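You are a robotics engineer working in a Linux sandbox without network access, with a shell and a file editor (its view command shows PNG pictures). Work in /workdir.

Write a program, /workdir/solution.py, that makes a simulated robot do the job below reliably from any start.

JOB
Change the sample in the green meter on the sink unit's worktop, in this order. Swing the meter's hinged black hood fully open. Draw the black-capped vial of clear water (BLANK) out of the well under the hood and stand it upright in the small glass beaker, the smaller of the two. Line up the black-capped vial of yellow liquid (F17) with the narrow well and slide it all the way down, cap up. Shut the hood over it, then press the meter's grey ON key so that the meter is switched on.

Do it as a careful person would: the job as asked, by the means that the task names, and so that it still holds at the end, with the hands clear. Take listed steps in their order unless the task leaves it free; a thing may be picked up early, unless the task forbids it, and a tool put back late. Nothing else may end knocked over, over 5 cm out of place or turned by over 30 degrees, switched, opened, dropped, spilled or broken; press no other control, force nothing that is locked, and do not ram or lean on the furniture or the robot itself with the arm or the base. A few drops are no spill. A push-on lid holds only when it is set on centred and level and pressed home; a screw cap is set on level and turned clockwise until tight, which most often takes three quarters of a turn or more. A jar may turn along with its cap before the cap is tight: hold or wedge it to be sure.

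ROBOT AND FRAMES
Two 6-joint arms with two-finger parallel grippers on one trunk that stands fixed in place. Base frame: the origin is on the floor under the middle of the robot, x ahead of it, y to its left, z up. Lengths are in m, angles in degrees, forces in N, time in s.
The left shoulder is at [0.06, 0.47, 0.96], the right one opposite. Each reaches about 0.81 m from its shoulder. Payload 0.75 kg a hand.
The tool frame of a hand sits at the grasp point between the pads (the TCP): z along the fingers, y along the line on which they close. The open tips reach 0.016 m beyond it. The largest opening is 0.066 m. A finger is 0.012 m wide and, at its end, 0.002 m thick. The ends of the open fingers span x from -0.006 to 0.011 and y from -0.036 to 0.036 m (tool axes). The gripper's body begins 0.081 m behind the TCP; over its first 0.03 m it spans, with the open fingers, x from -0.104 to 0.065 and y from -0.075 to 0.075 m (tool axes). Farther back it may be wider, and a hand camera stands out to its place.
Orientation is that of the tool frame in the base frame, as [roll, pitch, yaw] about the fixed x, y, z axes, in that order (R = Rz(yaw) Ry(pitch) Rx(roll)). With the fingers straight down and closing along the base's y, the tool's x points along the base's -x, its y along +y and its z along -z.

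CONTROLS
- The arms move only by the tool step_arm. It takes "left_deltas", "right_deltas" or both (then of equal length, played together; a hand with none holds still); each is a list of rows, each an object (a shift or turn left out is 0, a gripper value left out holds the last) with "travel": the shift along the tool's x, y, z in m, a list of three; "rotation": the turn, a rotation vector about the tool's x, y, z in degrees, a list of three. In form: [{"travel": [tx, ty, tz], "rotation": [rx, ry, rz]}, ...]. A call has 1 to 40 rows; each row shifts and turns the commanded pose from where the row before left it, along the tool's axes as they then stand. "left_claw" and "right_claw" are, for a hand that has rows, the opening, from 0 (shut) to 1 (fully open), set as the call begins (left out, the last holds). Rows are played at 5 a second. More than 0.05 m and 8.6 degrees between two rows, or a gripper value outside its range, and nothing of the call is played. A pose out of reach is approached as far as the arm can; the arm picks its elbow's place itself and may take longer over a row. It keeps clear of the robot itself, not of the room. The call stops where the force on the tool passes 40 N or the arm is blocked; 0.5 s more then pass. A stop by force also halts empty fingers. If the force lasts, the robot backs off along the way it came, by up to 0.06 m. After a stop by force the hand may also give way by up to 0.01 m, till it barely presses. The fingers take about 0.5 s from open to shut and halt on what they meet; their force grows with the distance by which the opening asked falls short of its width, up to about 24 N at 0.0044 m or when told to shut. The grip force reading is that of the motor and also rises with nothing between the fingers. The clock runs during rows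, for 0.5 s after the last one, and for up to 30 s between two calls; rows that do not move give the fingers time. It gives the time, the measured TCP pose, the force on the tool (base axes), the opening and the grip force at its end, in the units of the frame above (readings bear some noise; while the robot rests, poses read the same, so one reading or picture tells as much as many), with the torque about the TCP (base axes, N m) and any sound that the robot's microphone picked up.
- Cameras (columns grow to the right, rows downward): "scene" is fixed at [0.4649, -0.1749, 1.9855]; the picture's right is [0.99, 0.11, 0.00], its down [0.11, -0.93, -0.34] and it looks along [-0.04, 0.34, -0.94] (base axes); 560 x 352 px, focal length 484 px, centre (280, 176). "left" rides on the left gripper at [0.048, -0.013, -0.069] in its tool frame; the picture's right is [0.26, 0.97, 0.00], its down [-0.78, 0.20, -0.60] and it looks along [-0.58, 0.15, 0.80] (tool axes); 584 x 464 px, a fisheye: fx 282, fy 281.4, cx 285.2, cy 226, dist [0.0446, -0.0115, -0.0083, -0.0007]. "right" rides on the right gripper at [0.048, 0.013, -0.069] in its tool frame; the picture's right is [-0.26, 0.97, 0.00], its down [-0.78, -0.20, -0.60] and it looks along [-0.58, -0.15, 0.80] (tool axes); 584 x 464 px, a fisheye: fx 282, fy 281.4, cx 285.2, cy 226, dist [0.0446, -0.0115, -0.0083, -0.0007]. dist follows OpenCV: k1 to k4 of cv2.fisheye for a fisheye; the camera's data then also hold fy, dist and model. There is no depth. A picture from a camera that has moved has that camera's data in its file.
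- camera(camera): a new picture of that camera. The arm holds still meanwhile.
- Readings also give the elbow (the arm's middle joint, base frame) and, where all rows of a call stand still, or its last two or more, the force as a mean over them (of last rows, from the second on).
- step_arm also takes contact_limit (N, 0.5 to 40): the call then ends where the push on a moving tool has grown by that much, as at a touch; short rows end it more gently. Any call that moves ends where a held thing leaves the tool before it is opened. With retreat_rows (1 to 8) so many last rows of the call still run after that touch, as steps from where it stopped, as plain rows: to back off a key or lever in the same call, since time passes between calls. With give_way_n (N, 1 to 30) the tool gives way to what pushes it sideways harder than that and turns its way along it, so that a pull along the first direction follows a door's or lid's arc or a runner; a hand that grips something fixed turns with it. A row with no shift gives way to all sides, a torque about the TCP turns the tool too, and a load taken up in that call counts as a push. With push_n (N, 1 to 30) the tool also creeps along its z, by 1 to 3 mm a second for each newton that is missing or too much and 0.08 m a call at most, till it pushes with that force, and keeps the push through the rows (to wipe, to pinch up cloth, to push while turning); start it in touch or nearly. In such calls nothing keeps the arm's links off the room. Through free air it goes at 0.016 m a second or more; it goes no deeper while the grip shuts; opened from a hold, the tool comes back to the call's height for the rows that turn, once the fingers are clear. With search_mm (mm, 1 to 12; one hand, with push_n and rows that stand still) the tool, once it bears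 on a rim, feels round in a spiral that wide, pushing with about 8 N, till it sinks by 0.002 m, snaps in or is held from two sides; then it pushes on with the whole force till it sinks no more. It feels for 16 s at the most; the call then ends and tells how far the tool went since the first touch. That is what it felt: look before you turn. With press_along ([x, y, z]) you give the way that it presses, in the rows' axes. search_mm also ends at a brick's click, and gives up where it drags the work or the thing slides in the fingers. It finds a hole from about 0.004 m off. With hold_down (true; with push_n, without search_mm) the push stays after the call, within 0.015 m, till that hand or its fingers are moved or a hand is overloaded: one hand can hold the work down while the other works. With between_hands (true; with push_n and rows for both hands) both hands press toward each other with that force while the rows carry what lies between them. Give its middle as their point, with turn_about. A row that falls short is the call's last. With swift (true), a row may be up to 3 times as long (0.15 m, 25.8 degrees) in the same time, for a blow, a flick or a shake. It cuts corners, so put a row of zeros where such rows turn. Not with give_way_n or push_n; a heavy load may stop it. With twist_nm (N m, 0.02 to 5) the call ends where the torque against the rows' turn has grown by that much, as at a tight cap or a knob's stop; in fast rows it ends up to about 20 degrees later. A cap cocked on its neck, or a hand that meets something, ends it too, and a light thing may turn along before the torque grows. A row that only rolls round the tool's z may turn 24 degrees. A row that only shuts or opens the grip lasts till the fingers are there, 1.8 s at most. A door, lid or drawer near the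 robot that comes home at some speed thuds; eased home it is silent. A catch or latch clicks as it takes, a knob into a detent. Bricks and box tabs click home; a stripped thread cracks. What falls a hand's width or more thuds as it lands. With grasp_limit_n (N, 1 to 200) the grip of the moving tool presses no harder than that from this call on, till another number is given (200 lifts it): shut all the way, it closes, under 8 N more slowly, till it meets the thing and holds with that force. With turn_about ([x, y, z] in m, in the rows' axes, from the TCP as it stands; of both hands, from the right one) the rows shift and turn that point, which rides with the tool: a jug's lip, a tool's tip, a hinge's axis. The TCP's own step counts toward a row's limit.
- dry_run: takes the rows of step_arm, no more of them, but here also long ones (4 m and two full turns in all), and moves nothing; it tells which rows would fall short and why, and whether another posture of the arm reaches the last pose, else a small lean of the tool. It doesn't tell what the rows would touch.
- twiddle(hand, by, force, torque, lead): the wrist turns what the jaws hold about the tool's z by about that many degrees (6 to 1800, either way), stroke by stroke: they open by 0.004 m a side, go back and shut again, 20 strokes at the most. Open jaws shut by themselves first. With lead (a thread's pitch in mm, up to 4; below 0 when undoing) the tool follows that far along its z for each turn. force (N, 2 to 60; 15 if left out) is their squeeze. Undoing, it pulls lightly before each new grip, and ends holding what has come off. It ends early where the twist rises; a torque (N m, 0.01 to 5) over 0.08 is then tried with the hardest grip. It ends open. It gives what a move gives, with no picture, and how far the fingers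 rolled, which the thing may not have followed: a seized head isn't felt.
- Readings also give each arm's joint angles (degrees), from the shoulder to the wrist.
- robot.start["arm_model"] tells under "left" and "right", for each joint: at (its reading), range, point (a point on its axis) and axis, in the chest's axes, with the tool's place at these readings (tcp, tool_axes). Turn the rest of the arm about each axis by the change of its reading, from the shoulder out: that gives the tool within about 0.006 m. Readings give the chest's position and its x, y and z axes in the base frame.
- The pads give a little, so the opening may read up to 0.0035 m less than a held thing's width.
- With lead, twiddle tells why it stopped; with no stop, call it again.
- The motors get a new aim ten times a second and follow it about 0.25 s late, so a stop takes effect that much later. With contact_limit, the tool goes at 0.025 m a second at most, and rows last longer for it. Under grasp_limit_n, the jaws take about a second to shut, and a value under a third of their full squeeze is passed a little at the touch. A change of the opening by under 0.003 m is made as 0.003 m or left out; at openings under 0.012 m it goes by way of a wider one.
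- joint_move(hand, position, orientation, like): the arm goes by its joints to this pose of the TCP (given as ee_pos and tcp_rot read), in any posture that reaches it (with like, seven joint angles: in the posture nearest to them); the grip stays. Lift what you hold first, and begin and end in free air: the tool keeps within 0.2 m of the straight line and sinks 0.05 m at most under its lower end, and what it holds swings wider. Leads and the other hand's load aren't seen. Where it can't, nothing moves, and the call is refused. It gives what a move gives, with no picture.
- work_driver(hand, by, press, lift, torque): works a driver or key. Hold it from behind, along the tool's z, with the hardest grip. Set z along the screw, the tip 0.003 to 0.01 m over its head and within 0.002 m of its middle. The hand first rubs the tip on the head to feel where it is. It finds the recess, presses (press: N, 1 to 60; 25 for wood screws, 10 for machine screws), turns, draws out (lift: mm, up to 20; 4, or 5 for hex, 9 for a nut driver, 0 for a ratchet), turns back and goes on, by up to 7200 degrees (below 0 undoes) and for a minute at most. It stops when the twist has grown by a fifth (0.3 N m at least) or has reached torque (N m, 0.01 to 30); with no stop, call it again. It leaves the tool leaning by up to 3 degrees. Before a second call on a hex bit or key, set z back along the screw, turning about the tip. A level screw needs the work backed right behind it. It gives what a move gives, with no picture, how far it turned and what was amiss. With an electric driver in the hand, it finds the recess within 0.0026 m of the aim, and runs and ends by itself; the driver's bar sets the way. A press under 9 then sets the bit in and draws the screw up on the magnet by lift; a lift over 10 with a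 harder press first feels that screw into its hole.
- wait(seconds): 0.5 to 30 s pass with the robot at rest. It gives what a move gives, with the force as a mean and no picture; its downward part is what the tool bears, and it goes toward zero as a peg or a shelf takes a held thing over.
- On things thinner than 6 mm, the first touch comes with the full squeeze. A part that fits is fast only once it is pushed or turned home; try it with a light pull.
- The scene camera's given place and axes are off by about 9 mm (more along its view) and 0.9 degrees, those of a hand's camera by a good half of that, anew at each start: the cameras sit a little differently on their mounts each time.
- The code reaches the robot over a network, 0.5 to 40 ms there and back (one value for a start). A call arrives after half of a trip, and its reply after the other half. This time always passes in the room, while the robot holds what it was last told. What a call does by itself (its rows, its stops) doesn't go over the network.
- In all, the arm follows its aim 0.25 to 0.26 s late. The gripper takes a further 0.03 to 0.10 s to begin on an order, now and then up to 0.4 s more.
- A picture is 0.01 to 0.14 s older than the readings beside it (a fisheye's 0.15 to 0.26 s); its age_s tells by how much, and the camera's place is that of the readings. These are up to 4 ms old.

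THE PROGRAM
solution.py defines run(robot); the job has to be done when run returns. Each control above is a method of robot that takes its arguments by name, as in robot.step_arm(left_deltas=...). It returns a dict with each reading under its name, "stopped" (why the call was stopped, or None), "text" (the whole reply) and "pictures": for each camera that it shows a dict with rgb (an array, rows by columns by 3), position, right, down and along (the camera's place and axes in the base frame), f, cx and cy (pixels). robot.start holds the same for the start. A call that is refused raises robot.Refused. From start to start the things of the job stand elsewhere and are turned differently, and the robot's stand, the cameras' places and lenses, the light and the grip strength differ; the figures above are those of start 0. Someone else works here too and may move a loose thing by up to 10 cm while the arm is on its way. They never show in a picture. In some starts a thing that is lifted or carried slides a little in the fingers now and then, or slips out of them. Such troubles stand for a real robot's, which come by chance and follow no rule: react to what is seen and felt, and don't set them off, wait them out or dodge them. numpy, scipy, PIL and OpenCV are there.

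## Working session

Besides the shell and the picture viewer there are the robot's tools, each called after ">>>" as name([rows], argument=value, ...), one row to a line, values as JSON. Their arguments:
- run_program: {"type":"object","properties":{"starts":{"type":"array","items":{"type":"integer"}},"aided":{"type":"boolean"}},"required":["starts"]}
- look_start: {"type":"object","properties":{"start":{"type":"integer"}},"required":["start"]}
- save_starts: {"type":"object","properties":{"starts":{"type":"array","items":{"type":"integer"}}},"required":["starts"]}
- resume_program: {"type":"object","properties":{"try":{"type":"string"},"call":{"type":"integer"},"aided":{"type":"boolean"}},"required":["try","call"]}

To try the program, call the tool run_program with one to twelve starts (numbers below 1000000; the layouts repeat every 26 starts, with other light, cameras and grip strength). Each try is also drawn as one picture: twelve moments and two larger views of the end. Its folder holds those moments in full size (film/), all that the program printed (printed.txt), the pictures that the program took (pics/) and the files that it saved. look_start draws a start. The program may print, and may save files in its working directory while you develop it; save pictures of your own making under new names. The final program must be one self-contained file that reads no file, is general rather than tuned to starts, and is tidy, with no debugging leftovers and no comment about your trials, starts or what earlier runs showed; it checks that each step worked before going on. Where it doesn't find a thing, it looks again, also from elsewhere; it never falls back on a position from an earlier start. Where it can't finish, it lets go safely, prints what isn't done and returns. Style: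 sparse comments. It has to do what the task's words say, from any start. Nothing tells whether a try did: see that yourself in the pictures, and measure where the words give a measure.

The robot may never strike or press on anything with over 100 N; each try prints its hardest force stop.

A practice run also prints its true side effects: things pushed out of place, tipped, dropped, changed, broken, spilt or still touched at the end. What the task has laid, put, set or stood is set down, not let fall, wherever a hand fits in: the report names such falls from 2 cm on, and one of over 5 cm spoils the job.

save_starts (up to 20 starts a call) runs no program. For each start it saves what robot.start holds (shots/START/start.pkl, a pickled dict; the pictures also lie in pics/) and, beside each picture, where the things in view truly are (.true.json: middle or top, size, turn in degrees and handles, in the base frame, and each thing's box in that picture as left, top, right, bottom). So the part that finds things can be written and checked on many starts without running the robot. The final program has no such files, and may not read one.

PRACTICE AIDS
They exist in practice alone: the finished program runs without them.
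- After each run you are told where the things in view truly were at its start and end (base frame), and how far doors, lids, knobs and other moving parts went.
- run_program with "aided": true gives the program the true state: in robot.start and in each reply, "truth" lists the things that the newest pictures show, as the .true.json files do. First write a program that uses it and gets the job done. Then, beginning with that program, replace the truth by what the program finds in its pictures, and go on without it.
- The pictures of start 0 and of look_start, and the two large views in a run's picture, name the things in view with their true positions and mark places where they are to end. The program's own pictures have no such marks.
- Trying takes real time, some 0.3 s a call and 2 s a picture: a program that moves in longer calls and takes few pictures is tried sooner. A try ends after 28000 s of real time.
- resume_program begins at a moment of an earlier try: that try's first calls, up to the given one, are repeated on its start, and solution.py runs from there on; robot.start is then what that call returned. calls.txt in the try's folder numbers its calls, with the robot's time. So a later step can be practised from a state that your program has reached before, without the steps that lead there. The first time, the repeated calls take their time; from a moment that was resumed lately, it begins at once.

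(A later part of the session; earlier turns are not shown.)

```bash
cd /workdir && cat src/c_model.py src/c_model2.py && cat src/d_arm.py
```

```text
# ---------------------------------------------------------------- shapes

# The meter's frame lies under its middle on the worktop, x toward the hood.
WORKTOP = 0.91
METER_TOP = 0.052
WELL = np.array([0.0526, 0.0, 0.012])
ON_KEY = np.array([-0.083, 0.02, 0.0552])
READ_KEY = np.array([-0.083, -0.02, 0.0552])
PIVOT = np.array([0.0971, 0.0, 0.0576])
TAB = np.array([0.009, 0.0, 0.092])
HOOD_OPEN = np.radians(100)
KEY = box((-0.0097, 0.0097), (-0.0125, 0.0125), (-0.001, 0))
DISPLAY = Part(box((-0.0525, -0.023), (-0.0358, 0.0358), (0.0528, 0.053)), DARK, 1)
CASE = Part(rounded_box((-0.1074, 0.1074), (-0.0478, 0.0478), (0, METER_TOP), 0.0078))
BODY = [CASE, DISPLAY, Part(KEY + READ_KEY, BRIGHT, 1), Part(KEY + ON_KEY, BRIGHT, 1),
        Part(cylinder(0.0429, 0.0523, 0.0525, WELL[0]), DARK, 2)]
HOOD = [Part(box((0.0188, 0.086), (-0.0335, 0.0335), (0.0526, 0.0947)), DARK, 3),
        Part(rounded_box((0.0026, 0.023), (-0.0178, 0.0178), (0.0889, 0.095), 0.002), DARK, 3)]

# The frames of the vials and the beaker lie at the middle of their foot.
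CAP_RADIUS, CAP_LOW, CAP_HIGH = 0.0131, 0.0607, 0.073
CAP = Part(cylinder(CAP_RADIUS, CAP_LOW, CAP_HIGH), DARK, 1)
LIQUID = Part(cylinder(0.012, 0.0005, 0.0418), BRIGHT, 0, lambda p: p[:, 2] < 0.038, 'yellow', fuzzy=True)
VIAL = cylinder(CAP_RADIUS, 0, CAP_HIGH)
RIM_RADIUS, RIM_HEIGHT, BEAKER_FLOOR = 0.0259, 0.0707, 0.003
RIM = Part(ring(RIM_RADIUS, RIM_HEIGHT), LINE)

# The point between the fingertips that things are held by, and the tips' end (tool frame).
GRIP = np.array([0.004, 0.0, 0.009])
TIP = np.array([0.004, 0.0, 0.016])
PALM = [box((-0.104, 0.065), (-0.075, 0.075), (-0.111, -0.081)), box((-0.15, 0.04), (-0.04, 0.04), (-0.18, -0.111))]


def hood_frame(angle):
    axes = turn([0, angle, 0])
    return frame(PIVOT - axes @ PIVOT, axes)


def jaws(solid, opening):
    return [(solid + [0, opening / 2, 0]) * [1, side, 1] for side in (-1, 1)]


def fingers(opening, root=((-0.0167, 0.0176), (0.0043, 0.0212), (-0.028,))):
    return jaws(np.vstack([box((-0.001, 0.0088), (0, 0.0019), (0.016,)), box(*root)]), opening)


def hand_solids(opening):
    knuckle = box((0.0, 0.033), (0.005, 0.028), (-0.065, -0.04))
    return fingers(opening, ((-0.03, 0.025), (0.007, 0.036), (-0.065,))) + jaws(knuckle, opening)


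def edge_points(solids, step=0.01):
    return np.vstack([np.linspace(a, b, int(np.linalg.norm(a - b) / step) + 4)
                      for solid in solids for a, b in itertools.combinations(solid, 2)])


def box_distance(points, T, solid):
    local = apply(inverse(T), points)
    return np.linalg.norm(local - np.clip(local, solid.min(0), solid.max(0)), axis=1).min()


def tube_distance(points, T, outer, height, inner=0.0):
    local = apply(inverse(T), points)
    radii = np.hypot(local[:, 0], local[:, 1])
    return np.hypot(radii - np.clip(radii, inner, outer), local[:, 2] - np.clip(local[:, 2], 0, height)).min()


# ---------------------------------------------------------------- finding things

def fit_mount(pic, given, opening):
    """The camera's true place on the hand, from the outline of the fingers."""
    parts = [Part(solid, keep=lambda p: p[:, 2] > -0.022) for solid in fingers(opening)]
    view = inverse(given)
    shapes = [silhouette(pic, part.solid, view, 5) for part in parts]
    points, _, normals, _ = (np.concatenate(column) for column in zip(*shapes))
    points, normals = points[points[:, 2] > -0.012], normals[points[:, 2] > -0.012]
    shifts = box(*[np.arange(-0.02, 0.0201, 0.001)] * 2, np.arange(-0.025, 0.0251, 0.0025)) @ given[:3, :3].T
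    score = np.concatenate([contrast(pic, pic.project(apply(view, points - some[:, None])), -normals, 3)
                            for some in np.array_split(shifts, 40)])
    fits = []
    while len(fits) < 5 and not any(fit.share > 0.95 for fit in fits):
        shift = shifts[np.argmax(score)]
        score[np.linalg.norm(shifts - shift, axis=1) < 0.004] = -1
        fits.append(Fit(pic, parts, lambda x: [inverse(nudge(given, x))] * 2, [0.007] * 6, (6, 4, 3, 2, 2),
                        np.r_[shift, 0, 0, 0]))
    best = max(fits, key=lambda fit: fit.share)
    return nudge(given, best.x), best


class PlanView:
    """A picture laid out on level planes, in cells of a millimetre."""
    CELL, BORDER, DIRECTIONS = 0.001, 32, 32

    def __init__(self, pic, zone):
        self.pic = pic
        pad = self.CELL * self.BORDER
        self.grid = np.stack(np.meshgrid(*[np.arange(low - pad, high + pad, self.CELL) for low, high in zone],
                                         indexing='ij'), -1)

    def layer(self, z, image):
        """The image on the plane at z; not a number where it cannot be seen."""
        pixels = self.pic.pixels(np.dstack([self.grid, np.full(self.grid.shape[:2], z)]))
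        return np.where(sample(self.pic.hidden, pixels) == 0, sample(image, pixels), np.nan)

    def round_about(self, layer, radius):
        """For each direction, the layer as it is `radius` away from every cell."""
        size = tuple(np.array(layer.shape[::-1]) - 2 * self.BORDER)
        for x, y, _ in ring(radius / self.CELL, n=self.DIRECTIONS) + self.BORDER:
            yield cv2.warpAffine(layer, np.float32([[1, 0, -y], [0, 1, -x]]), size)

    def peaks(self, score, least, z):
        score = cv2.GaussianBlur(score, (0, 0), 0.6)
        best = (score == cv2.dilate(score, np.ones((21, 21), np.uint8))) & (score > least)
        cells = sorted(np.argwhere(best), key=lambda cell: -score[tuple(cell)])[:5]
        return [frame(np.r_[self.grid[tuple(cell + self.BORDER)], z]) for cell in cells]


def zone_about(place, radius):
    return [(place[0] - radius, place[0] + radius), (place[1] - radius, place[1] + radius)]


def spot_rims(pic, zone, floor):
    """Likely poses of the small beaker, best first."""
    view = PlanView(pic, zone)
    layer = view.layer(floor + RIM_HEIGHT, pic.grey)
    rings = [view.round_about(layer, RIM_RADIUS + d) for d in (-0.0035, 0, 0.0035)]
    score = sum(np.nan_to_num(np.clip((np.minimum(inner, outer) - line) / (0.06 * (outer + 30)), -0.3, 1))
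                for inner, line, outer in zip(*rings))
    return view.peaks(score / view.DIRECTIONS, 0.2, floor)


def spot_caps(pic, zone, floor):
    """Likely poses of black-capped vials that stand upright, best first."""
    view = PlanView(pic, zone)
    layers = [view.layer(floor + z, pic.grey) for z in (CAP_LOW, CAP_HIGH)]
    rings = [view.round_about(layer, CAP_RADIUS + d) for d in (-0.004, 0.004) for layer in layers]
    score = sum(np.nan_to_num(np.tanh((np.fmax(c, d) - np.fmax(a, b)) / (0.4 * np.fmax(c, d) + 4)))
                for a, b, c, d in zip(*rings))
    return view.peaks(score / view.DIRECTIONS, 0.55, floor)


def about_cap(pose, twist):
    """A pose shifted along the thing's own axes and turned about its cap's middle."""
    middle = (CAP_LOW + CAP_HIGH) / 2 * UP
    return pose @ nudge(frame(middle), np.asarray(twist)) @ frame(-middle)


def fit_thing(pic, parts, pose, spread, reaches):
    view = inverse(pic.pose)
    fit = Fit(pic, parts, lambda x: [view @ about_cap(pose, x)] * len(parts), np.add(spread, 1e-6), reaches)
    return about_cap(pose, fit.x), fit


def is_yellow(pic, vial):
    """Whether a vial's lower half is yellow; None where the picture cannot tell."""
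    pixels = pic.pixels(apply(vial, box((-0.004, 0.004), (-0.004, 0.004), np.arange(0.01, 0.036, 0.005))))
    grey, cap = sample(pic.grey, pixels), sample(pic.grey, pic.pixels(apply(vial, [CAP_HIGH * UP])))
    seen = (sample(np.maximum(pic.hidden, pic.mask(CAP.solid, vial)), pixels) == 0) & (grey > 1.5 * cap)
    if pic.from_hand and seen.sum() >= 6:
        return bool(np.median((sample(pic.yellow, pixels) / (grey + 20))[seen]) > 0.1)


def meter_frames(view, hood):
    return [view] * len(BODY) + [view @ hood_frame(hood)] * len(HOOD)


def meter_outline(pic, view, hood):
    """Outline points in the camera's frame, with normals that point to the darker side."""
    parts, frames = BODY + HOOD, meter_frames(view, hood)
    shapes = list(outlines(pic, parts, frames, np.zeros_like(pic.hidden), 5))
    return (np.vstack([apply(T, shape[0]) for T, shape in zip(frames, shapes)]),
            np.vstack([part.sign * shape[2] for part, shape in zip(parts, shapes)]))


def spot_meter(pic, floor, hood):
    """The meter's likely pose, tried out round every yellow patch that may be its READ key."""
    patches = ((pic.yellow > 0.3 * pic.grey + 8) & (pic.hidden == 0)).astype(np.uint8)
    count, labels, stats, middles = cv2.connectedComponentsWithStats(patches)
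    best, most = None, 0.12
    for k in range(1, count):
        key = pic.on_plane(middles[k], floor + READ_KEY[2])
        if stats[k, cv2.CC_STAT_AREA] < 12 or np.linalg.norm(key[:2]) > 1.0:
            continue
        spread = pic.on_plane(np.argwhere(labels == k)[:, ::-1], key[2]).std(0)
        if not 0.005 < np.linalg.norm(spread) < 0.014:
            continue
        for yaw in np.radians(np.arange(0, 360, 4)):
            meter = frame(key - turn(yaw * UP) @ READ_KEY, turn(yaw * UP))
            points, normals = meter_outline(pic, inverse(pic.pose) @ meter, hood)
            score = contrast(pic, pic.project(points), normals, 3)
            if score > most:
                best, most = meter, score
    return best


def spot_hood(pic, meter):
    angles, scores = np.arange(0, HOOD_OPEN + 0.01, np.radians(2.5)), []
    for angle in angles:
        shapes = list(outlines(pic, HOOD, [inverse(pic.pose) @ meter @ hood_frame(angle)] * 2, pic.hidden, 5))
        _, pixels, normals = (np.vstack(column) for column in zip(*shapes))
        scores.append(contrast(pic, pixels, -normals, 4) * np.sqrt(len(pixels)) if len(pixels) else 0)
    return angles[np.argmax(scores)]


# ---------------------------------------------------------------- arms

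JOINTS = [0, 1, 3, 4, 5, 6]
WRIST = 0.2
REACH = 0.578
SAG = np.radians([0, 0.38, 0, 0, -0.1, 0])
SAG_PER_LEVER = np.radians([0, 3.1, 1.1, 0, 0, 0])
SLACK = np.radians([0.14, -0.06, 0.42, 0.14, 0.22, 0.12])
SLACK_PER_LEVER = np.radians([0, 2.06, 0, 0, 0, 0])
SAG_DRIFT = np.radians([0.1, 0.18, 0.25, 0.15, 0.15, 0.15])
AIM_NOISE = np.array([0.0006] * 3 + [0.0024] * 3)


class Arm:
    """Moves a hand to true poses, making up for its joints' offsets and for their friction."""

    def __init__(self, robot, name, belief):
        self.robot, self.name, self.belief = robot, name, belief
        start = robot.start
        model = start['arm_model'][name]
        chest = frame(start['chest position'], np.transpose(start['chest axes']))
        self.home = np.radians(model['at'])[JOINTS]
        self.limits = np.radians(model['range'])[JOINTS]
        self.points = apply(chest, np.array(model['point'])[JOINTS])
        self.axes = unit(np.array(model['axis'])[JOINTS]) @ chest[:3, :3].T
        self.tool = chest @ frame(model['tcp'], Rotation.from_matrix(np.transpose(model['tool_axes'])).as_matrix())
        self.shoulder = self.points[1]
        self.q = self.home
        self.read(start)
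        self.command = self.q
        self.mount = self.given_mount = inverse(self.reading) @ Picture(start['pictures'][name]).given
        self.calibrated = self.oriented = self.synced = False
        # A moving joint trails its command by sag + slack * direction; both are learnt on the way.
        self.play = np.r_[SAG, SLACK]
        self.play_spread = np.diag(np.r_[SAG_DRIFT, 0.4 * SAG_DRIFT] ** 2)

    def chain(self, q):
        """The tool's pose and the joints' places and axes."""
        T, places, ways = np.eye(4), [], []
        for axis, point, angle in zip(self.axes, self.points, q - self.home):
            places.append(apply(T, point))
            ways.append(T[:3, :3] @ axis)
            axes = turn(axis * angle)
            T = T @ frame(point - axes @ point, axes)
        return T @ self.tool, np.array(places), np.array(ways)

    def forward(self, q):
        T, places, ways = self.chain(q)
        return T, np.c_[np.cross(ways, T[:3, 3] - places), ways].T

    def solids(self):
        T, places, _ = self.chain(self.q + self.belief.errors(self.name)[0])
        joint = box(*[(-0.04, 0.04)] * 3)
        return [np.vstack([joint + a, joint + b]) for a, b in zip(places[1:], places[2:])] + [
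            apply(T, solid) for solid in hand_solids(self.opening) + PALM]

    def cloud(self, opening):
        """Points all over the hand, in the tool's frame."""
        camera = apply(self.given_mount, box((-0.021, 0.021), (-0.021, 0.021), (-0.025, 0)))
        return edge_points(hand_solids(opening) + PALM + [camera])

    def backward(self, goal, q):
        for _ in range(40):
            T, jacobian = self.forward(q)
            step = np.linalg.solve(jacobian.T @ jacobian + 1e-5 * np.eye(6), jacobian.T @ gap(goal, T))
            q = q + step / max(1, np.abs(step).max() / 0.4)
            if np.abs(step).max() < 1e-4:
                break
        return q

    def read(self, reply):
        axes = Rotation.from_euler('xyz', reply[self.name + '_tcp_rot'], degrees=True).as_matrix()
        self.reading = frame(reply[self.name + '_ee_pos'], axes)
        self.opening = reply[self.name + '_opening']
        self.q = self.backward(self.reading, np.radians(reply[self.name + '_joint angles'])[JOINTS])

    @property
    def pose(self):
        offsets, rest = self.belief.errors(self.name)
        return nudge(self.forward(self.q + offsets)[0], rest)

    def joints_for(self, goal, near):
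        offsets, rest = self.belief.errors(self.name)
        return self.backward(nudge(goal, -rest), near + offsets) - offsets

    def strain(self, goal):
        """How awkward a pose is for the arm: 0 at ease, infinite beyond its reach."""
        if np.linalg.norm(apply(goal, [0, 0, -WRIST]) - self.shoulder) > REACH + 0.015:
            return np.inf
        waist = np.radians(self.heading(goal[:3, 3])) * self.axes[0, 2]
        q = self.joints_for(goal, np.r_[waist, np.radians([0, 80, 0, 70, 0])])
        offsets, rest = self.belief.errors(self.name)
        stretch = np.linalg.norm(apply(self.forward(q)[0], [0, 0, -WRIST]) - self.shoulder)
        miss = np.abs(gap(nudge(self.forward(q + offsets)[0], rest), goal)).max()
        margin = min((q - self.limits[:, 0]).min(), (self.limits[:, 1] - q).min())
        if miss > 0.001 or stretch > REACH or margin < 0.05 or q[4] < np.radians(12):
            return np.inf
        return (max(stretch - REACH + 0.035, 0) / 0.025) ** 2 + (max(0.5 - q[4], 0) / 0.2) ** 2

    def heading(self, place):
        return np.degrees(np.arctan2(*(place - self.shoulder)[1::-1]))

    def lag(self, q, way):
        lever = self.forward(q)[1][2]
        return self.play[:6] + SAG_PER_LEVER * lever + (self.play[6:] + SLACK_PER_LEVER * np.abs(lever)) * way

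    def learn(self, way):
        spill = np.linalg.pinv(self.forward(self.q)[1], 0.02) * AIM_NOISE
        noise = spill @ spill.T + np.diag(np.where(way == 0, 1.0, 1e-7))
        H = np.c_[np.eye(6), np.diag(way)]
        gain = self.play_spread @ H.T @ np.linalg.inv(H @ self.play_spread @ H.T + noise)
        self.play += gain @ np.clip(self.command - self.q - self.lag(self.q, way), -0.015, 0.015)
        self.play_spread -= gain @ H @ self.play_spread

    def play_rows(self, commands, **options):
        """Sends joint commands as rows; gives why the arm stopped, if it did."""
        last, rows = self.forward(self.command)[0], []
        for q in commands:
            goal = self.forward(q)[0]
            twist = gap(goal, last)
            count = int(max(np.linalg.norm(twist[:3]) / 0.045, np.linalg.norm(twist[3:]) / 0.14)) + 1
            for _ in range(count):
                travel, rotation = twist.reshape(2, 3) @ last[:3, :3] / count
                rows.append({'travel': travel.tolist(), 'rotation': np.degrees(rotation).tolist()})
                last = nudge(last, twist / count)
        for first in range(0, len(rows), 40):
            reply = self.robot.step_arm(**{self.name + '_deltas': rows[first:first + 40]}, **options)
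            self.read(reply)
            if reply['stopped']:
                self.command, self.synced = self.q, False
                return reply['stopped']
        self.command = commands[-1]

    def follow(self, goals, free=True, **options):
        """Takes the hand through true poses; `free` says that it touches nothing on the way."""
        before, q, way, commands = self.pose, self.q, np.zeros(6), []
        for goal in goals:
            target = self.joints_for(goal, q)
            driven = np.abs(target - q) > np.radians(0.04)
            way = np.where(driven, np.sign(target - q), way)
            if not commands:
                commands.append(q + self.lag(q, way))
            q = np.where(driven, target, q)
            commands.append(q + self.lag(q, way))
        stopped = self.play_rows(commands + [commands[-1]] * 2, **options)
        self.account(before, stopped)
        if free and not stopped:
            self.learn(way)
        return stopped

    def account(self, before, stopped=None):
        twist = gap(self.pose, before)
        distance = np.linalg.norm(twist[:3]) + 0.1 * np.linalg.norm(twist[3:])
        self.belief.moved(self.name, distance)
        self.play_spread[:6, :6] += np.diag(SAG_DRIFT ** 2) * (8 if stopped else min(0.04 + distance / 0.2, 1))

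    def swing(self, goal):
        """A move by the joints through free air, after which the commanded pose is known exactly."""
        before, q = self.pose, self.joints_for(goal, self.q)
        aim = self.forward(q)[0]
        self.read(self.robot.joint_move(
            hand=self.name, position=aim[:3, 3].tolist(), like=np.insert(np.degrees(q), 2, 0).tolist(),
            orientation=Rotation.from_matrix(aim[:3, :3]).as_euler('xyz', degrees=True).tolist()))
        self.command, self.synced = q, True
        self.account(before)

    def line(self, goal, speed=0.12, start=None):
        start = self.pose if start is None else start
        twist = gap(goal, start)
        count = int(max(np.linalg.norm(twist[:3]), 0.2 * np.linalg.norm(twist[3:])) * 5 / speed) + 2
        shares = np.arange(1, count + 1) / count
        return [nudge(start, twist * (0.5 * s + 0.5 * np.sin(s * np.pi / 2))) for s in shares]

    def go(self, goal, speed=0.12, within=None):
        stopped = self.follow(self.line(goal, speed))
        for _ in range(5 if within else 0):
            miss = np.abs(gap(goal, self.pose))
            if stopped or max(np.hypot(*miss[:2]), 0.6 * miss[2], 0.06 * miss[3:].max()) < within:
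                break
            stopped = self.follow([goal])
        return stopped

    def grip(self, width, force=200, rows=4):
        self.read(self.robot.step_arm(**{self.name + '_deltas': [{'travel': [0, 0, 0]}] * rows,
                                         self.name + '_claw': min(width / 0.066, 1.0)}, grasp_limit_n=force))
        return self.opening

    def look(self):
        pic = Picture(self.robot.camera(camera=self.name)['pictures'][self.name])
        self.q = self.backward(pic.given @ inverse(self.given_mount), self.q)
        pic.pose = self.pose @ self.mount
        if self.calibrated:
            for solid in hand_solids(self.opening):
                pic.hide(solid, self.pose)
        return pic


class Belief:
    """Kalman filter over the meter's pose (x, y, z, yaw) and the errors of both arms and the scene camera."""
    AT = {'left': 4, 'right': 16, 'scene': 28}
    REST = np.array([0.0015] * 3 + [0.005] * 3)

    def __init__(self):
        arm = np.r_[[0.045] * 6, self.REST]
        self.x = np.zeros(34)
        self.spread = np.diag(np.r_[0.05, 0.05, 0.004, 0.1, arm, arm, [0.012] * 3, [0.016] * 3] ** 2)
        self.x[2] = WORKTOP
        self.hood, self.placed = 0.0, False

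    @property
    def meter(self):
        return frame(self.x[:3], turn(self.x[3] * UP))

    def errors(self, name):
        return self.x[self.AT[name]:][:6], self.x[self.AT[name] + 6:][:6]

    def moved(self, name, distance):
        rest = self.AT[name] + 6 + np.arange(6)
        fade = np.ones(len(self.x))
        fade[rest] = np.exp(-distance / 0.4)
        self.x *= fade
        self.spread *= np.outer(fade, fade)
        self.spread[rest, rest] += (1 - fade[rest] ** 2) * self.REST ** 2

    def loosen(self, shift, yaw):
        self.spread[[0, 1, 3], [0, 1, 3]] += np.square([shift, shift, yaw])

    def replace_meter(self, meter):
        self.x[[0, 1, 3]] = *meter[:2, 3], np.arctan2(meter[1, 0], meter[0, 0])
        self.spread[[0, 1, 3]] = self.spread[:, [0, 1, 3]] = 0
        self.loosen(0.04, 0.1)

    def jacobian(self, name, place, joints=None):
        """How a twist of the hand (or scene camera) against the meter follows from the state."""
        H = np.zeros((6, len(self.x)))
        H[:3, :3] = -np.eye(3)
        H[:, 3] = -np.r_[np.cross(UP, place - self.x[:3]), UP]
        block = np.eye(6) if joints is None else np.c_[joints, np.eye(6)]
        H[:, self.AT[name]:self.AT[name] + block.shape[1]] = block
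        return H

    def update(self, H, twist, told):
        seen = H @ self.spread @ H.T
        link = self.spread @ H.T
        self.x += link @ np.linalg.solve(seen, twist)
        self.spread -= link @ np.linalg.solve(np.eye(6) + told @ seen, told) @ link.T
        self.spread = (self.spread + self.spread.T) / 2
```

```bash
cd /workdir && cat src/e_bench.py
```

```text
# ---------------------------------------------------------------- what stands where

WORK_ZONE = [(0.22, 0.72), (-0.5, 0.5)]
NEVER_BARE = 15
STANDS = ('worktop', 'well', 'beaker')
STANDING = (0.008, 0.008, 0.002, 0, 0, 0)
HANGING = (0.001, 0.0005, 0.004, 0.015, 0.04, 0)


    """Something is not as the plan needs it."""


class Thing:
    """Its place is one of: worktop, well, beaker, hand, lost."""

    def __init__(self, name, parts, place):
        self.name, self.parts, self.place = name, parts, place
        self.pose = self.origin = self.in_hand = self.seated = self.tilt = None

    @property
    def foot(self):
        return self.pose[:3, 3]


class Bench:
    """Keeps track of the things, and moves the hands about between them."""

    def __init__(self, robot):
        self.robot = robot
        self.belief = Belief()
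        self.arms = [Arm(robot, name, self.belief) for name in ARMS]
        self.active = None
        self.beaker = Thing('the small beaker', [RIM], 'lost')
        self.blank = Thing('the BLANK vial', [CAP], 'well')
        self.sample = Thing('the F17 vial', [CAP, LIQUID], 'lost')
        self.vials = [self.blank, self.sample]
        self.clutter = NEVER_BARE
        self.decoys = []

    def at(self, point):
        return apply(self.belief.meter, point)

    @property
    def floor(self):
        return self.belief.x[2]

    def vial_in(self, place):
        return next((vial for vial in self.vials if vial.place == place), None)

    def pose_of(self, thing):
        if thing.place == 'well':
            return frame(self.at(WELL))
        return shifted(self.beaker.pose, BEAKER_FLOOR * UP) if thing.place == 'beaker' else thing.pose

    # ------------------------------------------------------------ keeping clear

    def clearance(self, points, skip=()):
        gaps = [points[:, 2].min() - self.floor + 0.01]
        if self.belief.placed:
            hood = self.belief.meter @ hood_frame(self.belief.hood)
            gaps.append(box_distance(points, self.belief.meter, CASE.solid))
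            gaps += [box_distance(points, hood, part.solid) for part in HOOD]
        if self.beaker not in skip and self.beaker.pose is not None:
            gaps.append(tube_distance(points, self.beaker.pose, RIM_RADIUS + 0.003, BEAKER_FLOOR + CAP_HIGH))
        for vial in self.vials:
            if vial not in skip and vial.place in ('well', 'worktop'):
                gaps.append(tube_distance(points, self.pose_of(vial), CAP_RADIUS, CAP_HIGH))
        return min(gaps)

    def load(self, arm):
        """Points all over the hand and what it holds."""
        vial = self.vial_in('hand') if arm is self.active else None
        return np.vstack([arm.cloud(arm.opening)] + ([apply(vial.in_hand, VIAL)] if vial else []))

    def way(self, arm, goal, speed):
        """The shortest of a few ways to a pose that keeps clear of the things."""
        cloud, start = self.load(arm), arm.pose
        wanted = min(0.02, *[0.8 * self.clearance(apply(T, cloud)) for T in (start, goal)])
        middle = nudge(start, gap(goal, start) / 2)
        inward = unit((arm.shoulder - middle[:3, 3]) * [1, 1, 0])
        detours = [[shifted(T, up * UP + back * inward) for T in stops]
                   for up, back in ((0.02, 0), (0.03, 0.02), (0, 0.05), (0.05, 0.06), (0.09, 0.05), (0.1, 0.12))
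                   for stops in ([middle], [start, goal])]
        best, most = None, -np.inf
        for detour in [[]] + detours:
            if most < wanted and all(np.isfinite(arm.strain(T)) for T in detour):
                path = [T for a, b in zip([start] + detour, detour + [goal]) for T in arm.line(b, speed, a)]
                room = min(self.clearance(apply(T, cloud)) for T in path)
                if room > most:
                    best, most = path, room
        return best

    def travel(self, arm, goal, speed=0.15):
        for _ in range(3):
            stopped = arm.follow(self.way(arm, goal, speed))
            self.check_grip()
            if not stopped:
                return
            speed /= 2
        raise Again

    def check_grip(self):
        vial = self.vial_in('hand')
        if vial:
            vial.pose = self.active.pose @ vial.in_hand
            if self.active.opening < 0.015:
                vial.place = 'lost'
                raise Again

    def park(self, arm):
        goal = hand_pose(arm.shoulder + [0.3, 0, 0.19], 0, 45)
        if not arm.synced and arm.pose[2, 3] > self.floor + 0.2 and not self.vial_in('hand'):
            with contextlib.suppress(self.robot.Refused):
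                arm.swing(goal)
        if np.abs(gap(goal, arm.pose)).max() > 0.08:
            self.travel(arm, goal, 0.2)

    def use(self, arm):
        """Clears the other arm away and makes sure that this one knows its camera and the meter."""
        if arm is not self.active:
            for other in self.arms:
                self.park(other)
            self.active = arm
        if not arm.calibrated:
            self.calibrate(arm)
        if self.belief.placed and not arm.oriented:
            self.view_meter(arm, -0.03, 0.17)
            self.view_meter(arm, 0.02, 0.12)
            arm.oriented = True

    def calibrate(self, arm):
        rest, best = arm.pose, 0
        for by in ([0, 0, 0], [0, -0.25, 0], [0, 0, 0.4], [0, 0.3, -0.4], [0, -0.25, -0.6]):
            arm.go(nudge(rest, np.r_[0, 0, 0, by]))
            mount, fit = fit_mount(arm.look(), arm.given_mount, arm.opening)
            if fit.share > best and fit.count > 70:
                arm.mount, best = mount, fit.share
            if best > 0.95:
                break
        if best < 0.85:
            raise Trouble('the %s camera does not show the fingers' % arm.name)
        arm.calibrated = True

    # ------------------------------------------------------------ taking pictures

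    def scene(self):
        pic = Picture(self.robot.camera(camera='scene')['pictures']['scene'])
        pic.pose = nudge(pic.given, self.belief.errors('scene')[0])
        for arm in self.arms:
            for solid in arm.solids():
                pic.hide(solid, np.eye(4), 1)
        return pic

    def look(self, arm):
        """A picture from the hand; a held vial is measured in it and then masked out."""
        pic, vial = arm.look(), self.vial_in('hand')
        if vial:
            self.check_grip()
            self.measure_held(pic, arm, vial)
            pic.hide(VIAL, vial.pose)
        return pic

    def measure_held(self, pic, arm, vial):
        """Starts from the last sure measurement, so that doubtful ones do not add up."""
        seated, best = arm.pose @ vial.seated, None
        for swing, slide in itertools.product((0, 0.12, -0.12), (0, -0.004, 0.004, -0.008)):
            guess = about_cap(seated, [0, 0, slide, 0, swing, 0])
            pose, fit = fit_thing(pic, vial.parts, guess, HANGING, (9, 5, 3, 2))
            if best is None or fit.count > 1.15 * best[1].count + 3:
                best = pose, fit
            if best[1].share > 0.7:
                break
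        pose, fit = best
        if fit.share > 0.4 and fit.count >= 12:
            vial.pose, vial.in_hand = pose, inverse(arm.pose) @ pose
            if fit.hits[0] > 0.85 * fit.sought[0] or np.linalg.norm(gap(pose, seated)[:3]) > 0.002:
                vial.seated = vial.in_hand

    def vantage(self, arm, pose, target):
        """A pose near the given one from which a held vial does not hide the target."""
        if not self.vial_in('hand'):
            return pose
        pic, cloud, best, most = self.look(arm), self.load(arm), pose, 0
        ahead = unit(pose[:3, 2] * [1, 1, 0])
        room = min(0.015, 0.8 * self.clearance(apply(pose, cloud)))
        for back, side in itertools.product((0, 0.02, 0.04), np.arange(-0.1, 0.11, 0.02)):
            T = shifted(pose, side * np.cross(UP, ahead) - back * ahead)
            pic.pose = T @ arm.mount
            merit = pic.shows(target + ring(RIM_RADIUS)).mean() - 4 * np.hypot(back, side)
            if merit > most and np.isfinite(arm.strain(T)) and self.clearance(apply(T, cloud)) > room:
                best, most = T, merit
        return best

    def view(self, arm, target, height, swivel=0):
        """A picture from about `height` over the target."""
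        heading = arm.heading(target) + swivel
        ahead = turn(np.radians(heading) * UP)[:, 0]
        cloud, best, least = self.load(arm), None, np.inf
        for back, rise, tilt in itertools.product(np.arange(0, 0.36, 0.04), (0, 0.03, 0.06), (15, 25, 35, 45)):
            goal = hand_pose(target + (height + rise) * UP - back * ahead, heading, tilt)
            sight = apply(inverse(goal @ arm.mount), target)
            cost = ((np.arctan2(sight[1], sight[2]) + 0.4) / 0.12) ** 2 + 12 * back + 20 * rise + abs(tilt - 22) / 20
            if cost < least and self.clearance(apply(goal, cloud)) > 0.025:
                cost += 2 * arm.strain(goal)
                if cost < least:
                    best, least = goal, cost
        if best is None:
            raise Again
        self.travel(arm, self.vantage(arm, best, target))
        return self.look(arm)

    # ------------------------------------------------------------ the meter

    def track(self, pic, arm=None, hood_spread=0.01):
        """Refines the belief from the meter's outline in a picture; tells whether it was there."""
        belief = self.belief
        if arm:
            T, mount = arm.pose, arm.mount
            H = belief.jacobian(arm.name, T[:3, 3], arm.forward(arm.q + belief.errors(arm.name)[0])[1])
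        else:
            T, mount = pic.pose, np.eye(4)
            H = belief.jacobian('scene', T[:3, 3])
        spread = np.diag(np.r_[np.zeros(6), hood_spread ** 2])
        spread[:6, :6] = H @ belief.spread @ H.T

        def place(x):
            return meter_frames(inverse(nudge(T, x) @ mount) @ belief.meter, belief.hood + x[6])
        fit = Fit(pic, BODY + HOOD, place, spread, (9, 5, 3, 2))
        if fit.share < 0.6 and np.sqrt(np.trace(spread[:3, :3])) > 0.004:
            points, normals = meter_outline(pic, place(np.zeros(7))[0], belief.hood)
            swings = Rotation.from_rotvec(box(*[np.arange(-0.22, 0.22, 0.01)] * 2, [0])).as_matrix()
            swing = swings[np.argmax(contrast(pic, pic.project(points @ swings), normals, 3))]
            start = np.r_[gap(pic.pose @ frame(axes=swing) @ inverse(mount), T), 0]
            fit = Fit(pic, BODY + HOOD, place, spread, (14, 9, 5, 3, 2, 2), start)
        surprise = fit.x[:6] @ np.linalg.solve(spread[:6, :6] + np.diag(AIM_NOISE ** 2), fit.x[:6])
        if fit.count < 35 or fit.share < 0.45 or surprise > 60:
            return False
        told = fit.told[:6, :6] - np.outer(fit.told[:6, 6], fit.told[6, :6]) / (fit.told[6, 6] + hood_spread ** -2)
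        belief.update(H, fit.x[:6], told)
        belief.hood += fit.x[6] * (hood_spread > 0.02)
        pic.pose = arm.pose @ mount if arm else nudge(pic.given, belief.errors('scene')[0])
        return True

    def see_meter(self, pic, arm=None, hood_spread=0.01):
        """Tracks the meter where it was, near there, or wherever the picture shows it."""
        belief = self.belief
        before = belief.x.copy(), belief.spread.copy()
        if belief.placed:
            for _ in range(2):
                if self.track(pic, arm, hood_spread):
                    return True
                belief.loosen(0.015, 0.08)
        meter = spot_meter(pic, self.floor, belief.hood)
        if meter is not None:
            belief.replace_meter(meter)
            if self.track(pic, arm, hood_spread):
                belief.placed = True
                return True
        belief.x, belief.spread = before
        return False

    def view_meter(self, arm, x=0.02, height=0.13, hood=False):
        """Looks at the meter from above; with `hood`, measures how far that is open."""
        for side, rise in ((0, 0), (0.04, 0.05), (-0.04, 0.05), (0, 0.1)):
            pic = self.view(arm, self.at([x, side, METER_TOP]), height + rise)
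            if hood:
                self.belief.hood = spot_hood(pic, self.belief.meter)
            if not self.see_meter(pic, arm, 0.05 if hood else 0.01):
                self.see_meter(self.scene())
            elif not hood or abs(spot_hood(pic, self.belief.meter) - self.belief.hood) < 0.15:
                return pic
        raise Trouble('the meter is not to be seen')

    def display_lit(self, pic):
        pixels = pic.pixels(self.at(box(np.linspace(-0.048, -0.028, 12), np.linspace(-0.03, 0.03, 30), [0.053])))
        case = pic.pixels(self.at(box((-0.064, -0.061), np.linspace(-0.03, 0.03, 9), [METER_TOP])))
        return np.percentile(sample(pic.grey, pixels), 90) > np.median(sample(pic.grey, case))

    def in_well(self, pic, vial):
        """Whether the vial's glass shows over the well, light against the black disc."""
        pose = frame(self.at(WELL))
        glass = pic.pixels(apply(pose, box((-0.004, 0.004), (-0.004, 0.004), np.arange(0.028, 0.056, 0.003))))
        free = sample(np.maximum(pic.hidden, pic.mask(CAP.solid, pose)), glass) == 0
        disc = np.median(sample(pic.grey, pic.pixels(self.at(ring(0.034, METER_TOP, WELL[0])))))
        if free.sum() < 4 or np.median(sample(pic.grey, glass[free])) < 1.6 * disc + 6:
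            return False
        tint = np.max(sample(pic.yellow, glass[free]) / (sample(pic.grey, glass[free]) + 20))
        return (tint > 0.12) == (vial is self.sample)

    # ------------------------------------------------------------ vials and beaker

    def confirm(self, pic, thing, pose):
        """Fits a standing thing near a likely pose, and takes note of it if it is there."""
        parts = thing.parts if pic.from_hand else thing.parts[:1]
        pose, fit = fit_thing(pic, parts, pose, STANDING, (9, 5, 3, 2) if pic.from_hand else (4, 2, 2))
        if thing is self.beaker:
            count, share = (14, 0.4) if pic.from_hand else (7, 0.3)
        else:
            count, share = (10, 0.4) if pic.from_hand else (7, 0.5)
        if fit.count < count or max(fit.share, fit.hits[0] / max(fit.sought[0], count)) < share:
            return False
        thing.pose, thing.place = pose, 'worktop'
        return True

    def see(self, pic, thing, zone):
        """Searches a zone for a thing that stands on the worktop; a vial may also have landed on the meter."""
        spot, levels = spot_rims, [0]
        taken = [] if pic.from_hand else list(self.decoys)
        if thing is not self.beaker:
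            spot, levels = spot_caps, [0, METER_TOP] if pic.from_hand else [0]
            taken += [self.pose_of(vial)[:3, 3] for vial in self.vials if vial is not thing and vial.place in STANDS]
        for level in levels:
            for pose in spot(pic, zone, self.floor + level):
                on_meter = box_distance(apply(pose, [0.003 * UP]), self.belief.meter, CASE.solid) < 0.008
                if (on_meter == (level > 0) and all(np.linalg.norm((foot - pose[:3, 3])[:2]) > 0.022 for foot in taken)
                        and (thing is self.beaker or is_yellow(pic, pose) in (None, thing is self.sample))
                        and self.confirm(pic, thing, pose)):
                    return True
        return False

    def refresh(self):
        """Checks with the scene camera whether things have been moved, and where the worktop is bare."""
        pic = self.scene()
        self.see_meter(pic)
        for thing in (self.beaker, self.sample, self.blank):
            old = thing.pose
            if thing.place == 'worktop' and pic.shows(apply(old, RIM.solid)).all():
                if self.see(pic, thing, zone_about(old[:3, 3], 0.012)):
                    thing.pose = old
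                else:
                    self.see(pic, thing, zone_about(old[:3, 3], 0.13))
        steps = np.hypot(*np.gradient(np.log(cv2.GaussianBlur(pic.grey, (0, 0), 0.8) + 20)))
        layer = PlanView(pic, WORK_ZONE).layer(self.floor, steps)
        # How many pictures in a row have shown edges there: a passing shadow weighs less than a thing.
        self.clutter = np.where(layer < 0.04, 0, self.clutter + np.isfinite(layer))
        return pic

    def sweep(self):
        """Pictures from both hands that together cover the work zone."""
        for arm in self.arms:
            side = np.sign(arm.shoulder[1])
            self.use(arm)
            for x, y in ((0.45, 0.25), (0.42, 0.05), (0.55, 0.12), (0.5, -0.08)):
                with contextlib.suppress(Again):
                    yield self.view(arm, np.array([x, side * y, self.floor + 0.05]), 0.19), arm

    def survey(self):
        for arm in self.arms:
            self.park(arm)
        pic = self.refresh()
        if not self.belief.placed:
            if not any(self.see_meter(*shot) for shot in self.sweep()):
                raise Trouble('the meter is not to be found')
            pic = self.refresh()
        for thing in (self.sample, self.beaker):
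            if not self.see(pic, thing, WORK_ZONE):
                self.search(thing)

    def search(self, thing):
        for arm in self.arms:
            self.park(arm)
        if not (self.see(self.refresh(), thing, WORK_ZONE)
                or any(self.see(pic, thing, WORK_ZONE) for pic, _ in self.sweep())):
            raise Trouble('%s is not to be found' % thing.name)

    def locate(self, arm, thing):
        """Looks for a standing thing near where it was, from one side after another."""
        last = thing.foot
        left = turn(np.radians(arm.heading(last)) * UP)[:, 1]
        for side, height in ((0, 0.12), (1, 0.15), (-1, 0.15)):
            pic = self.view(arm, last + RIM_HEIGHT * UP + 0.04 * side * left, height, -20 * side)
            self.track(pic, arm)
            if self.see(pic, thing, zone_about(last, 0.03)) or self.see(pic, thing, zone_about(last, 0.14)):
                return pic
        thing.place = 'lost'
        self.decoys.append(last)
        raise Again

    def free_spots(self, vial, step):
        """Places on the worktop within the span of the things that stand on it, and how crowded each is."""
        known = np.vstack([self.at(CASE.solid)] + [thing.foot for thing in self.vials + [self.beaker]
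                                                   if thing.place == 'worktop'])
        low, high = known.min(0) + [0.05, -0.04, 0], known.max(0)
        nearby = cv2.dilate(self.clutter.astype(np.float32), cv2.getStructuringElement(cv2.MORPH_ELLIPSE, (55, 55)))
        for spot in box(np.arange(low[0], high[0], step), np.arange(low[1], high[1], step), [self.floor]):
            room = self.clearance(spot + [0.05 * UP], [vial])
            if room > 0.039:
                cell = (spot[:2] - np.min(WORK_ZONE, 1)) / PlanView.CELL + PlanView.BORDER
                yield spot, 2 * sample(nearby, [cell[::-1]])[0] + (0.06 - room) / 0.02
```

```bash
cd /workdir && cat src/a_geo.py src/b_pic.py
```

```text
"""Change the sample in the turbidity meter.

The arms' readings are too rough for the well, so the meter itself serves as a
calibration target: every picture of it refines a model of where the hands truly are.
"""
import contextlib
import itertools

import cv2
import numpy as np
from scipy.spatial.transform import Rotation

UP = np.array([0.0, 0.0, 1.0])
ARMS = ('left', 'right')


class Trouble(Exception):
    pass


# ---------------------------------------------------------------- geometry

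def unit(v):
    return v / (np.linalg.norm(v, axis=-1, keepdims=True) + 1e-12)


def turn(vector):
    return cv2.Rodrigues(np.array(vector, float))[0]


def frame(place=(0, 0, 0), axes=np.eye(3)):
    T = np.eye(4)
    T[:3, :3], T[:3, 3] = axes, place
    return T


def inverse(T):
    return frame(-T[:3, 3] @ T[:3, :3], T[:3, :3].T)


def apply(T, points):
    return np.asarray(points, float) @ T[:3, :3].T + T[:3, 3]


def nudge(T, twist):
    return frame(T[:3, 3] + twist[:3], turn(twist[3:6]) @ T[:3, :3])


def shifted(T, by):
    return frame(T[:3, 3] + by, T[:3, :3])


def gap(A, B):
    """The twist that takes B to A."""
    return np.r_[A[:3, 3] - B[:3, 3], Rotation.from_matrix(A[:3, :3] @ B[:3, :3].T).as_rotvec()]


def hand_pose(place, heading, tilt, point=(0, 0, 0)):
    """Tool pose with its `point` at `place`, the fingers raised from plumb by `tilt` toward `heading`."""
    axes = turn(np.radians(heading) * UP) @ turn([0, np.radians(180 - tilt), 0])
    return frame(np.asarray(place) - axes @ point, axes)


def box(xs, ys, zs):
    return np.array(list(itertools.product(xs, ys, zs)), float)


def ring(radius, z=0.0, x=0.0, n=48):
    a = np.arange(n) * 2 * np.pi / n
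    return np.column_stack([x + radius * np.cos(a), radius * np.sin(a), np.full(n, z)])


def cylinder(radius, z0, z1, x=0.0):
    return np.vstack([ring(radius, z0, x), ring(radius, z1, x)])


def rounded_box(xs, ys, zs, radius):
    u, v = np.meshgrid(*[np.linspace(0, np.pi / 2, 5)] * 2)
    octant = np.stack([np.cos(u) * np.cos(v), np.sin(u) * np.cos(v), np.sin(v)], -1).reshape(-1, 3)
    signs = box((-1, 1), (-1, 1), (-1, 1))
    return np.vstack([c + s * radius * (octant - 1) for c, s in zip(box(xs, ys, zs), signs)])


# ---------------------------------------------------------------- pictures

class Picture:
    def __init__(self, data):
        self.rgb = np.asarray(data['rgb'], np.float32)
        self.grey = cv2.GaussianBlur(self.rgb @ np.float32([0.5, 0.4, 0.1]), (0, 0), 0.7)
        plain = self.rgb[self.grey > np.median(self.grey)]
        balanced = self.rgb * (plain[:, 1].mean() / np.mean(plain, 0))
        red, green, blue = cv2.split(cv2.GaussianBlur(balanced, (0, 0), 1.0))
        self.yellow = np.minimum(red, green) - blue
        axes = Rotation.from_matrix(np.column_stack([data['right'], data['down'], data['along']]))
        self.given = frame(data['position'], axes.as_matrix())
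        self.pose = self.given
        self.focal = np.array([data['f'], data.get('fy') or data['f']])
        self.centre = np.array([data['cx'], data['cy']])
        self.dist = data.get('dist')
        self.from_hand = self.dist is not None
        self.hidden = np.zeros(self.grey.shape, np.float32)
        self.hidden[:4] = self.hidden[-4:] = self.hidden[:, :4] = self.hidden[:, -4:] = 1
        if self.from_hand:
            rows, cols = np.indices(self.grey.shape)
            self.hidden[np.hypot(cols - self.centre[0], rows - self.centre[1]) > 305] = 1

    def stretch(self, angle):
        return 1 + sum(k * np.minimum(angle, 1.25) ** (2 * i + 2) for i, k in enumerate(self.dist))

    def project(self, points):
        """Pixels of points given in the camera's frame."""
        xy, z = points[..., :2], points[..., 2:]
        if not self.from_hand:
            return xy / z * self.focal + self.centre
        angle = np.arctan2(np.linalg.norm(xy, axis=-1, keepdims=True), z)
        return unit(xy) * angle * self.stretch(angle) * self.focal + self.centre

    def pixels(self, points):
        return self.project(apply(inverse(self.pose), points))

    def on_plane(self, pixels, z):
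        xy = (np.asarray(pixels, float) - self.centre) / self.focal
        radius = np.linalg.norm(xy, axis=-1, keepdims=True)
        angle = np.arctan(radius)
        if self.from_hand:
            for _ in range(8):
                angle = radius / self.stretch(angle)
        rays = np.concatenate([unit(xy) * np.sin(angle), np.cos(angle)], -1) @ self.pose[:3, :3].T
        return self.pose[:3, 3] + rays * (z - self.pose[2, 3]) / np.minimum(rays[..., 2:], -1e-3)

    def fill(self, outline):
        mask = np.zeros(self.grey.shape, np.uint8)
        cv2.fillPoly(mask, [np.round(outline).astype(np.int32)], 1)
        return mask

    def mask(self, solid, T, margin=2):
        """What a convex solid at T covers."""
        mask = self.fill(silhouette(self, solid, inverse(self.pose) @ T)[1])
        return cv2.dilate(mask, np.ones((2 * margin + 1,) * 2, np.uint8)).astype(np.float32)

    def hide(self, solid, T, margin=4):
        self.hidden = np.maximum(self.hidden, self.mask(solid, T, margin))

    def shows(self, points):
        return sample(self.hidden, self.pixels(points)) == 0


def sample(image, pixels):
    flat = np.asarray(pixels, np.float32).reshape(-1, 2)
    grid = np.resize(flat, (len(flat) // 1024 + 1, 1024, 2))
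    values = cv2.remap(image, grid, None, cv2.INTER_LINEAR, borderMode=cv2.BORDER_REPLICATE)
    return values.reshape(-1, *image.shape[2:])[:len(flat)].reshape(np.shape(pixels)[:-1] + image.shape[2:])


def silhouette(pic, solid, T, step=4.0):
    """Points along a convex solid's outline, their pixels, outward normals and which are not corners."""
    eye = inverse(T)[:3, 3]
    rays = solid - eye
    ahead = unit(np.clip(eye, solid.min(0), solid.max(0)) - eye)
    across = unit(np.cross(ahead, [0.3, 0.5, 0.81]))
    flat = rays @ np.column_stack([across, np.cross(ahead, across)]) / np.maximum(rays @ ahead, 1e-4)[:, None]
    first = rays[cv2.convexHull(flat.astype(np.float32), returnPoints=False)[:, 0]]
    second = np.roll(first, -1, 0)
    spans = np.linalg.norm(unit(first) - unit(second), axis=1) + 1e-9
    ends = np.r_[0, np.cumsum(spans)]
    along = np.linspace(0, ends[-1], max(24, int(ends[-1] * pic.focal[0] / step)), endpoint=False)
    k = np.searchsorted(ends, along, 'right') - 1
    share = (along - ends[k]) / spans[k]
    near, far = np.linalg.norm(first[k], axis=1), np.linalg.norm(second[k], axis=1)
    share = share * near / (share * near + (1 - share) * far)
    points = eye + first[k] + (second[k] - first[k]) * share[:, None]
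    pixels = pic.project(apply(T, points))
    forth, back = unit(np.roll(pixels, -1, 0) - pixels), unit(pixels - np.roll(pixels, 1, 0))
    normals = unit(forth + back)[:, ::-1] * [1, -1]
    if np.sum(normals * (pixels - pixels.mean(0))) < 0:
        normals = -normals
    return points, pixels, normals, np.sum(forth * back, 1) > 0.9


BRIGHT, DARK, LINE = 1, -1, 0


class Part:
    """A convex solid that is BRIGHT or DARK against what lies round it, or has a dark LINE round it.

    Higher layers hide lower ones; `keep` picks the points of its outline that can be trusted.
    The outline of a `fuzzy` one tells its place but not its size.
    """

    def __init__(self, solid, sign=DARK, layer=0, keep=None, channel='grey', fuzzy=False):
        self.solid, self.sign, self.layer, self.keep = solid, sign, layer, keep
        self.channel, self.fuzzy = channel, fuzzy


def outlines(pic, parts, frames, hidden, step=4.0):
    """For each part, the points of its outline that are in plain sight."""
    shapes = [silhouette(pic, part.solid, T, step) for part, T in zip(parts, frames)]
    covers = [cv2.dilate(pic.fill(shape[1]), np.ones((5, 5), np.uint8)) for shape in shapes]
    for k, (part, (points, pixels, normals, ok)) in enumerate(zip(parts, shapes)):
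        cols, rows = np.clip(np.round(pixels), 0, np.array(hidden.shape[::-1]) - 1).astype(int).T
        ok = ok & (hidden[rows, cols] == 0)
        for j, other in enumerate(parts):
            if j != k and other.layer >= part.layer:
                ok &= covers[j][rows, cols] == 0
        if part.keep:
            ok &= part.keep(points)
        yield points[ok], pixels[ok], normals[ok]


def seek_edges(image, pixels, normals, sign, reach):
    """How far along each normal the nearest fitting edge lies, and whether there is one."""
    span = 6 if sign == LINE else 2
    steps = np.arange(-2 * reach - span - 1, 2 * reach + span + 2) / 2
    line = pixels[:, None] + normals[:, None] * steps[:, None]
    side = normals[:, None, ::-1] * [1, -1]
    profile = np.mean([sample(image, line + side * s) for s in (-1.3, 0, 1.3)], 0)
    inner, middle, outer = profile[:, :-2 * span], profile[:, span:-span], profile[:, 2 * span:]
    steps = steps[span:-span]
    if sign == LINE:
        slope, strength = (inner + outer) / 2 - middle, 1.5 * (np.minimum(inner, outer) - middle)
    else:
        slope = strength = sign * (inner - outer)
    strength = strength / np.sqrt(np.abs(inner + outer) + 20)
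    rows, last = np.arange(len(pixels)), len(steps) - 2
    best = np.clip(np.argmax(strength * np.exp(-0.35 * (steps / reach) ** 2), 1), 1, last)
    for _ in range(2):
        best = np.clip(best - 1 + np.argmax([slope[rows, best + d] for d in (-1, 0, 1)], 0), 1, last)
    before, peak, after = (slope[rows, best + d] for d in (-1, 0, 1))
    fine = 0.25 * (before - after) / np.minimum(before - 2 * peak + after, -1e-6)
    return steps[best] + fine, (strength[rows, best] > 0.6) & (np.abs(fine) < 0.3)


def solve(residuals, x, prior, scale):
    """Robust Gauss-Newton steps; gives the result and what the residuals tell about it."""
    told = np.zeros_like(prior)
    for _ in range(4):
        r = residuals(x)
        J = np.column_stack([(residuals(x + d) - r) / 1e-5 for d in np.eye(len(x)) * 1e-5])
        weight = 1 / (1 + (r / scale) ** 2) / (2 * scale) ** 2
        told = J.T @ (J * weight[:, None])
        x = x - np.linalg.solve(told + prior, J.T @ (weight * r) + prior @ x)
    return x, told


class Fit:
    """Pulls the outlines of parts onto a picture's edges; place(x) gives their frames in the camera's."""

    def __init__(self, pic, parts, place, spread, reaches, start=None, hidden=None):
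        prior = np.linalg.inv(spread if np.ndim(spread) == 2 else np.diag(np.square(spread)))
        self.x = np.zeros(len(prior)) if start is None else np.array(start, float)
        hidden = pic.hidden if hidden is None else hidden
        for reach in reaches:
            self.found, self.sought = [], []
            for part, (points, pixels, normals) in zip(parts, outlines(pic, parts, place(self.x), hidden)):
                offset, ok = seek_edges(getattr(pic, part.channel), pixels, normals, part.sign, reach)
                self.found.append((points[ok], (pixels + normals * offset[:, None])[ok], normals[ok]))
                self.sought.append(len(points))

            def misses(x):
                gaps = [np.sum((pic.project(apply(T, points)) - edges) * normals, 1)
                        for T, (points, edges, normals) in zip(place(x), self.found)]
                return [g - g.mean() if part.fuzzy and len(g) else g for g, part in zip(gaps, parts)]
            self.x, self.told = solve(lambda x: np.concatenate(misses(x)), self.x, prior, max(0.4, reach / 5))
        self.hits = [int(np.sum(np.abs(m) < 0.7)) for m in misses(self.x)]
        self.count = sum(self.hits)
        self.share = self.count / max(sum(self.sought), 1)


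def contrast(pic, pixels, normals, width, hidden=None):
    """Mean relative step in brightness against the normals, over the last axis but one."""
    inner, outer = sample(pic.grey, pixels - normals * width), sample(pic.grey, pixels + normals * width)
    seen = sample(pic.hidden if hidden is None else hidden, pixels) == 0
    return np.mean(np.clip((inner - outer) / (inner + outer + 10), -0.1, 0.28) * seen, -1)
```

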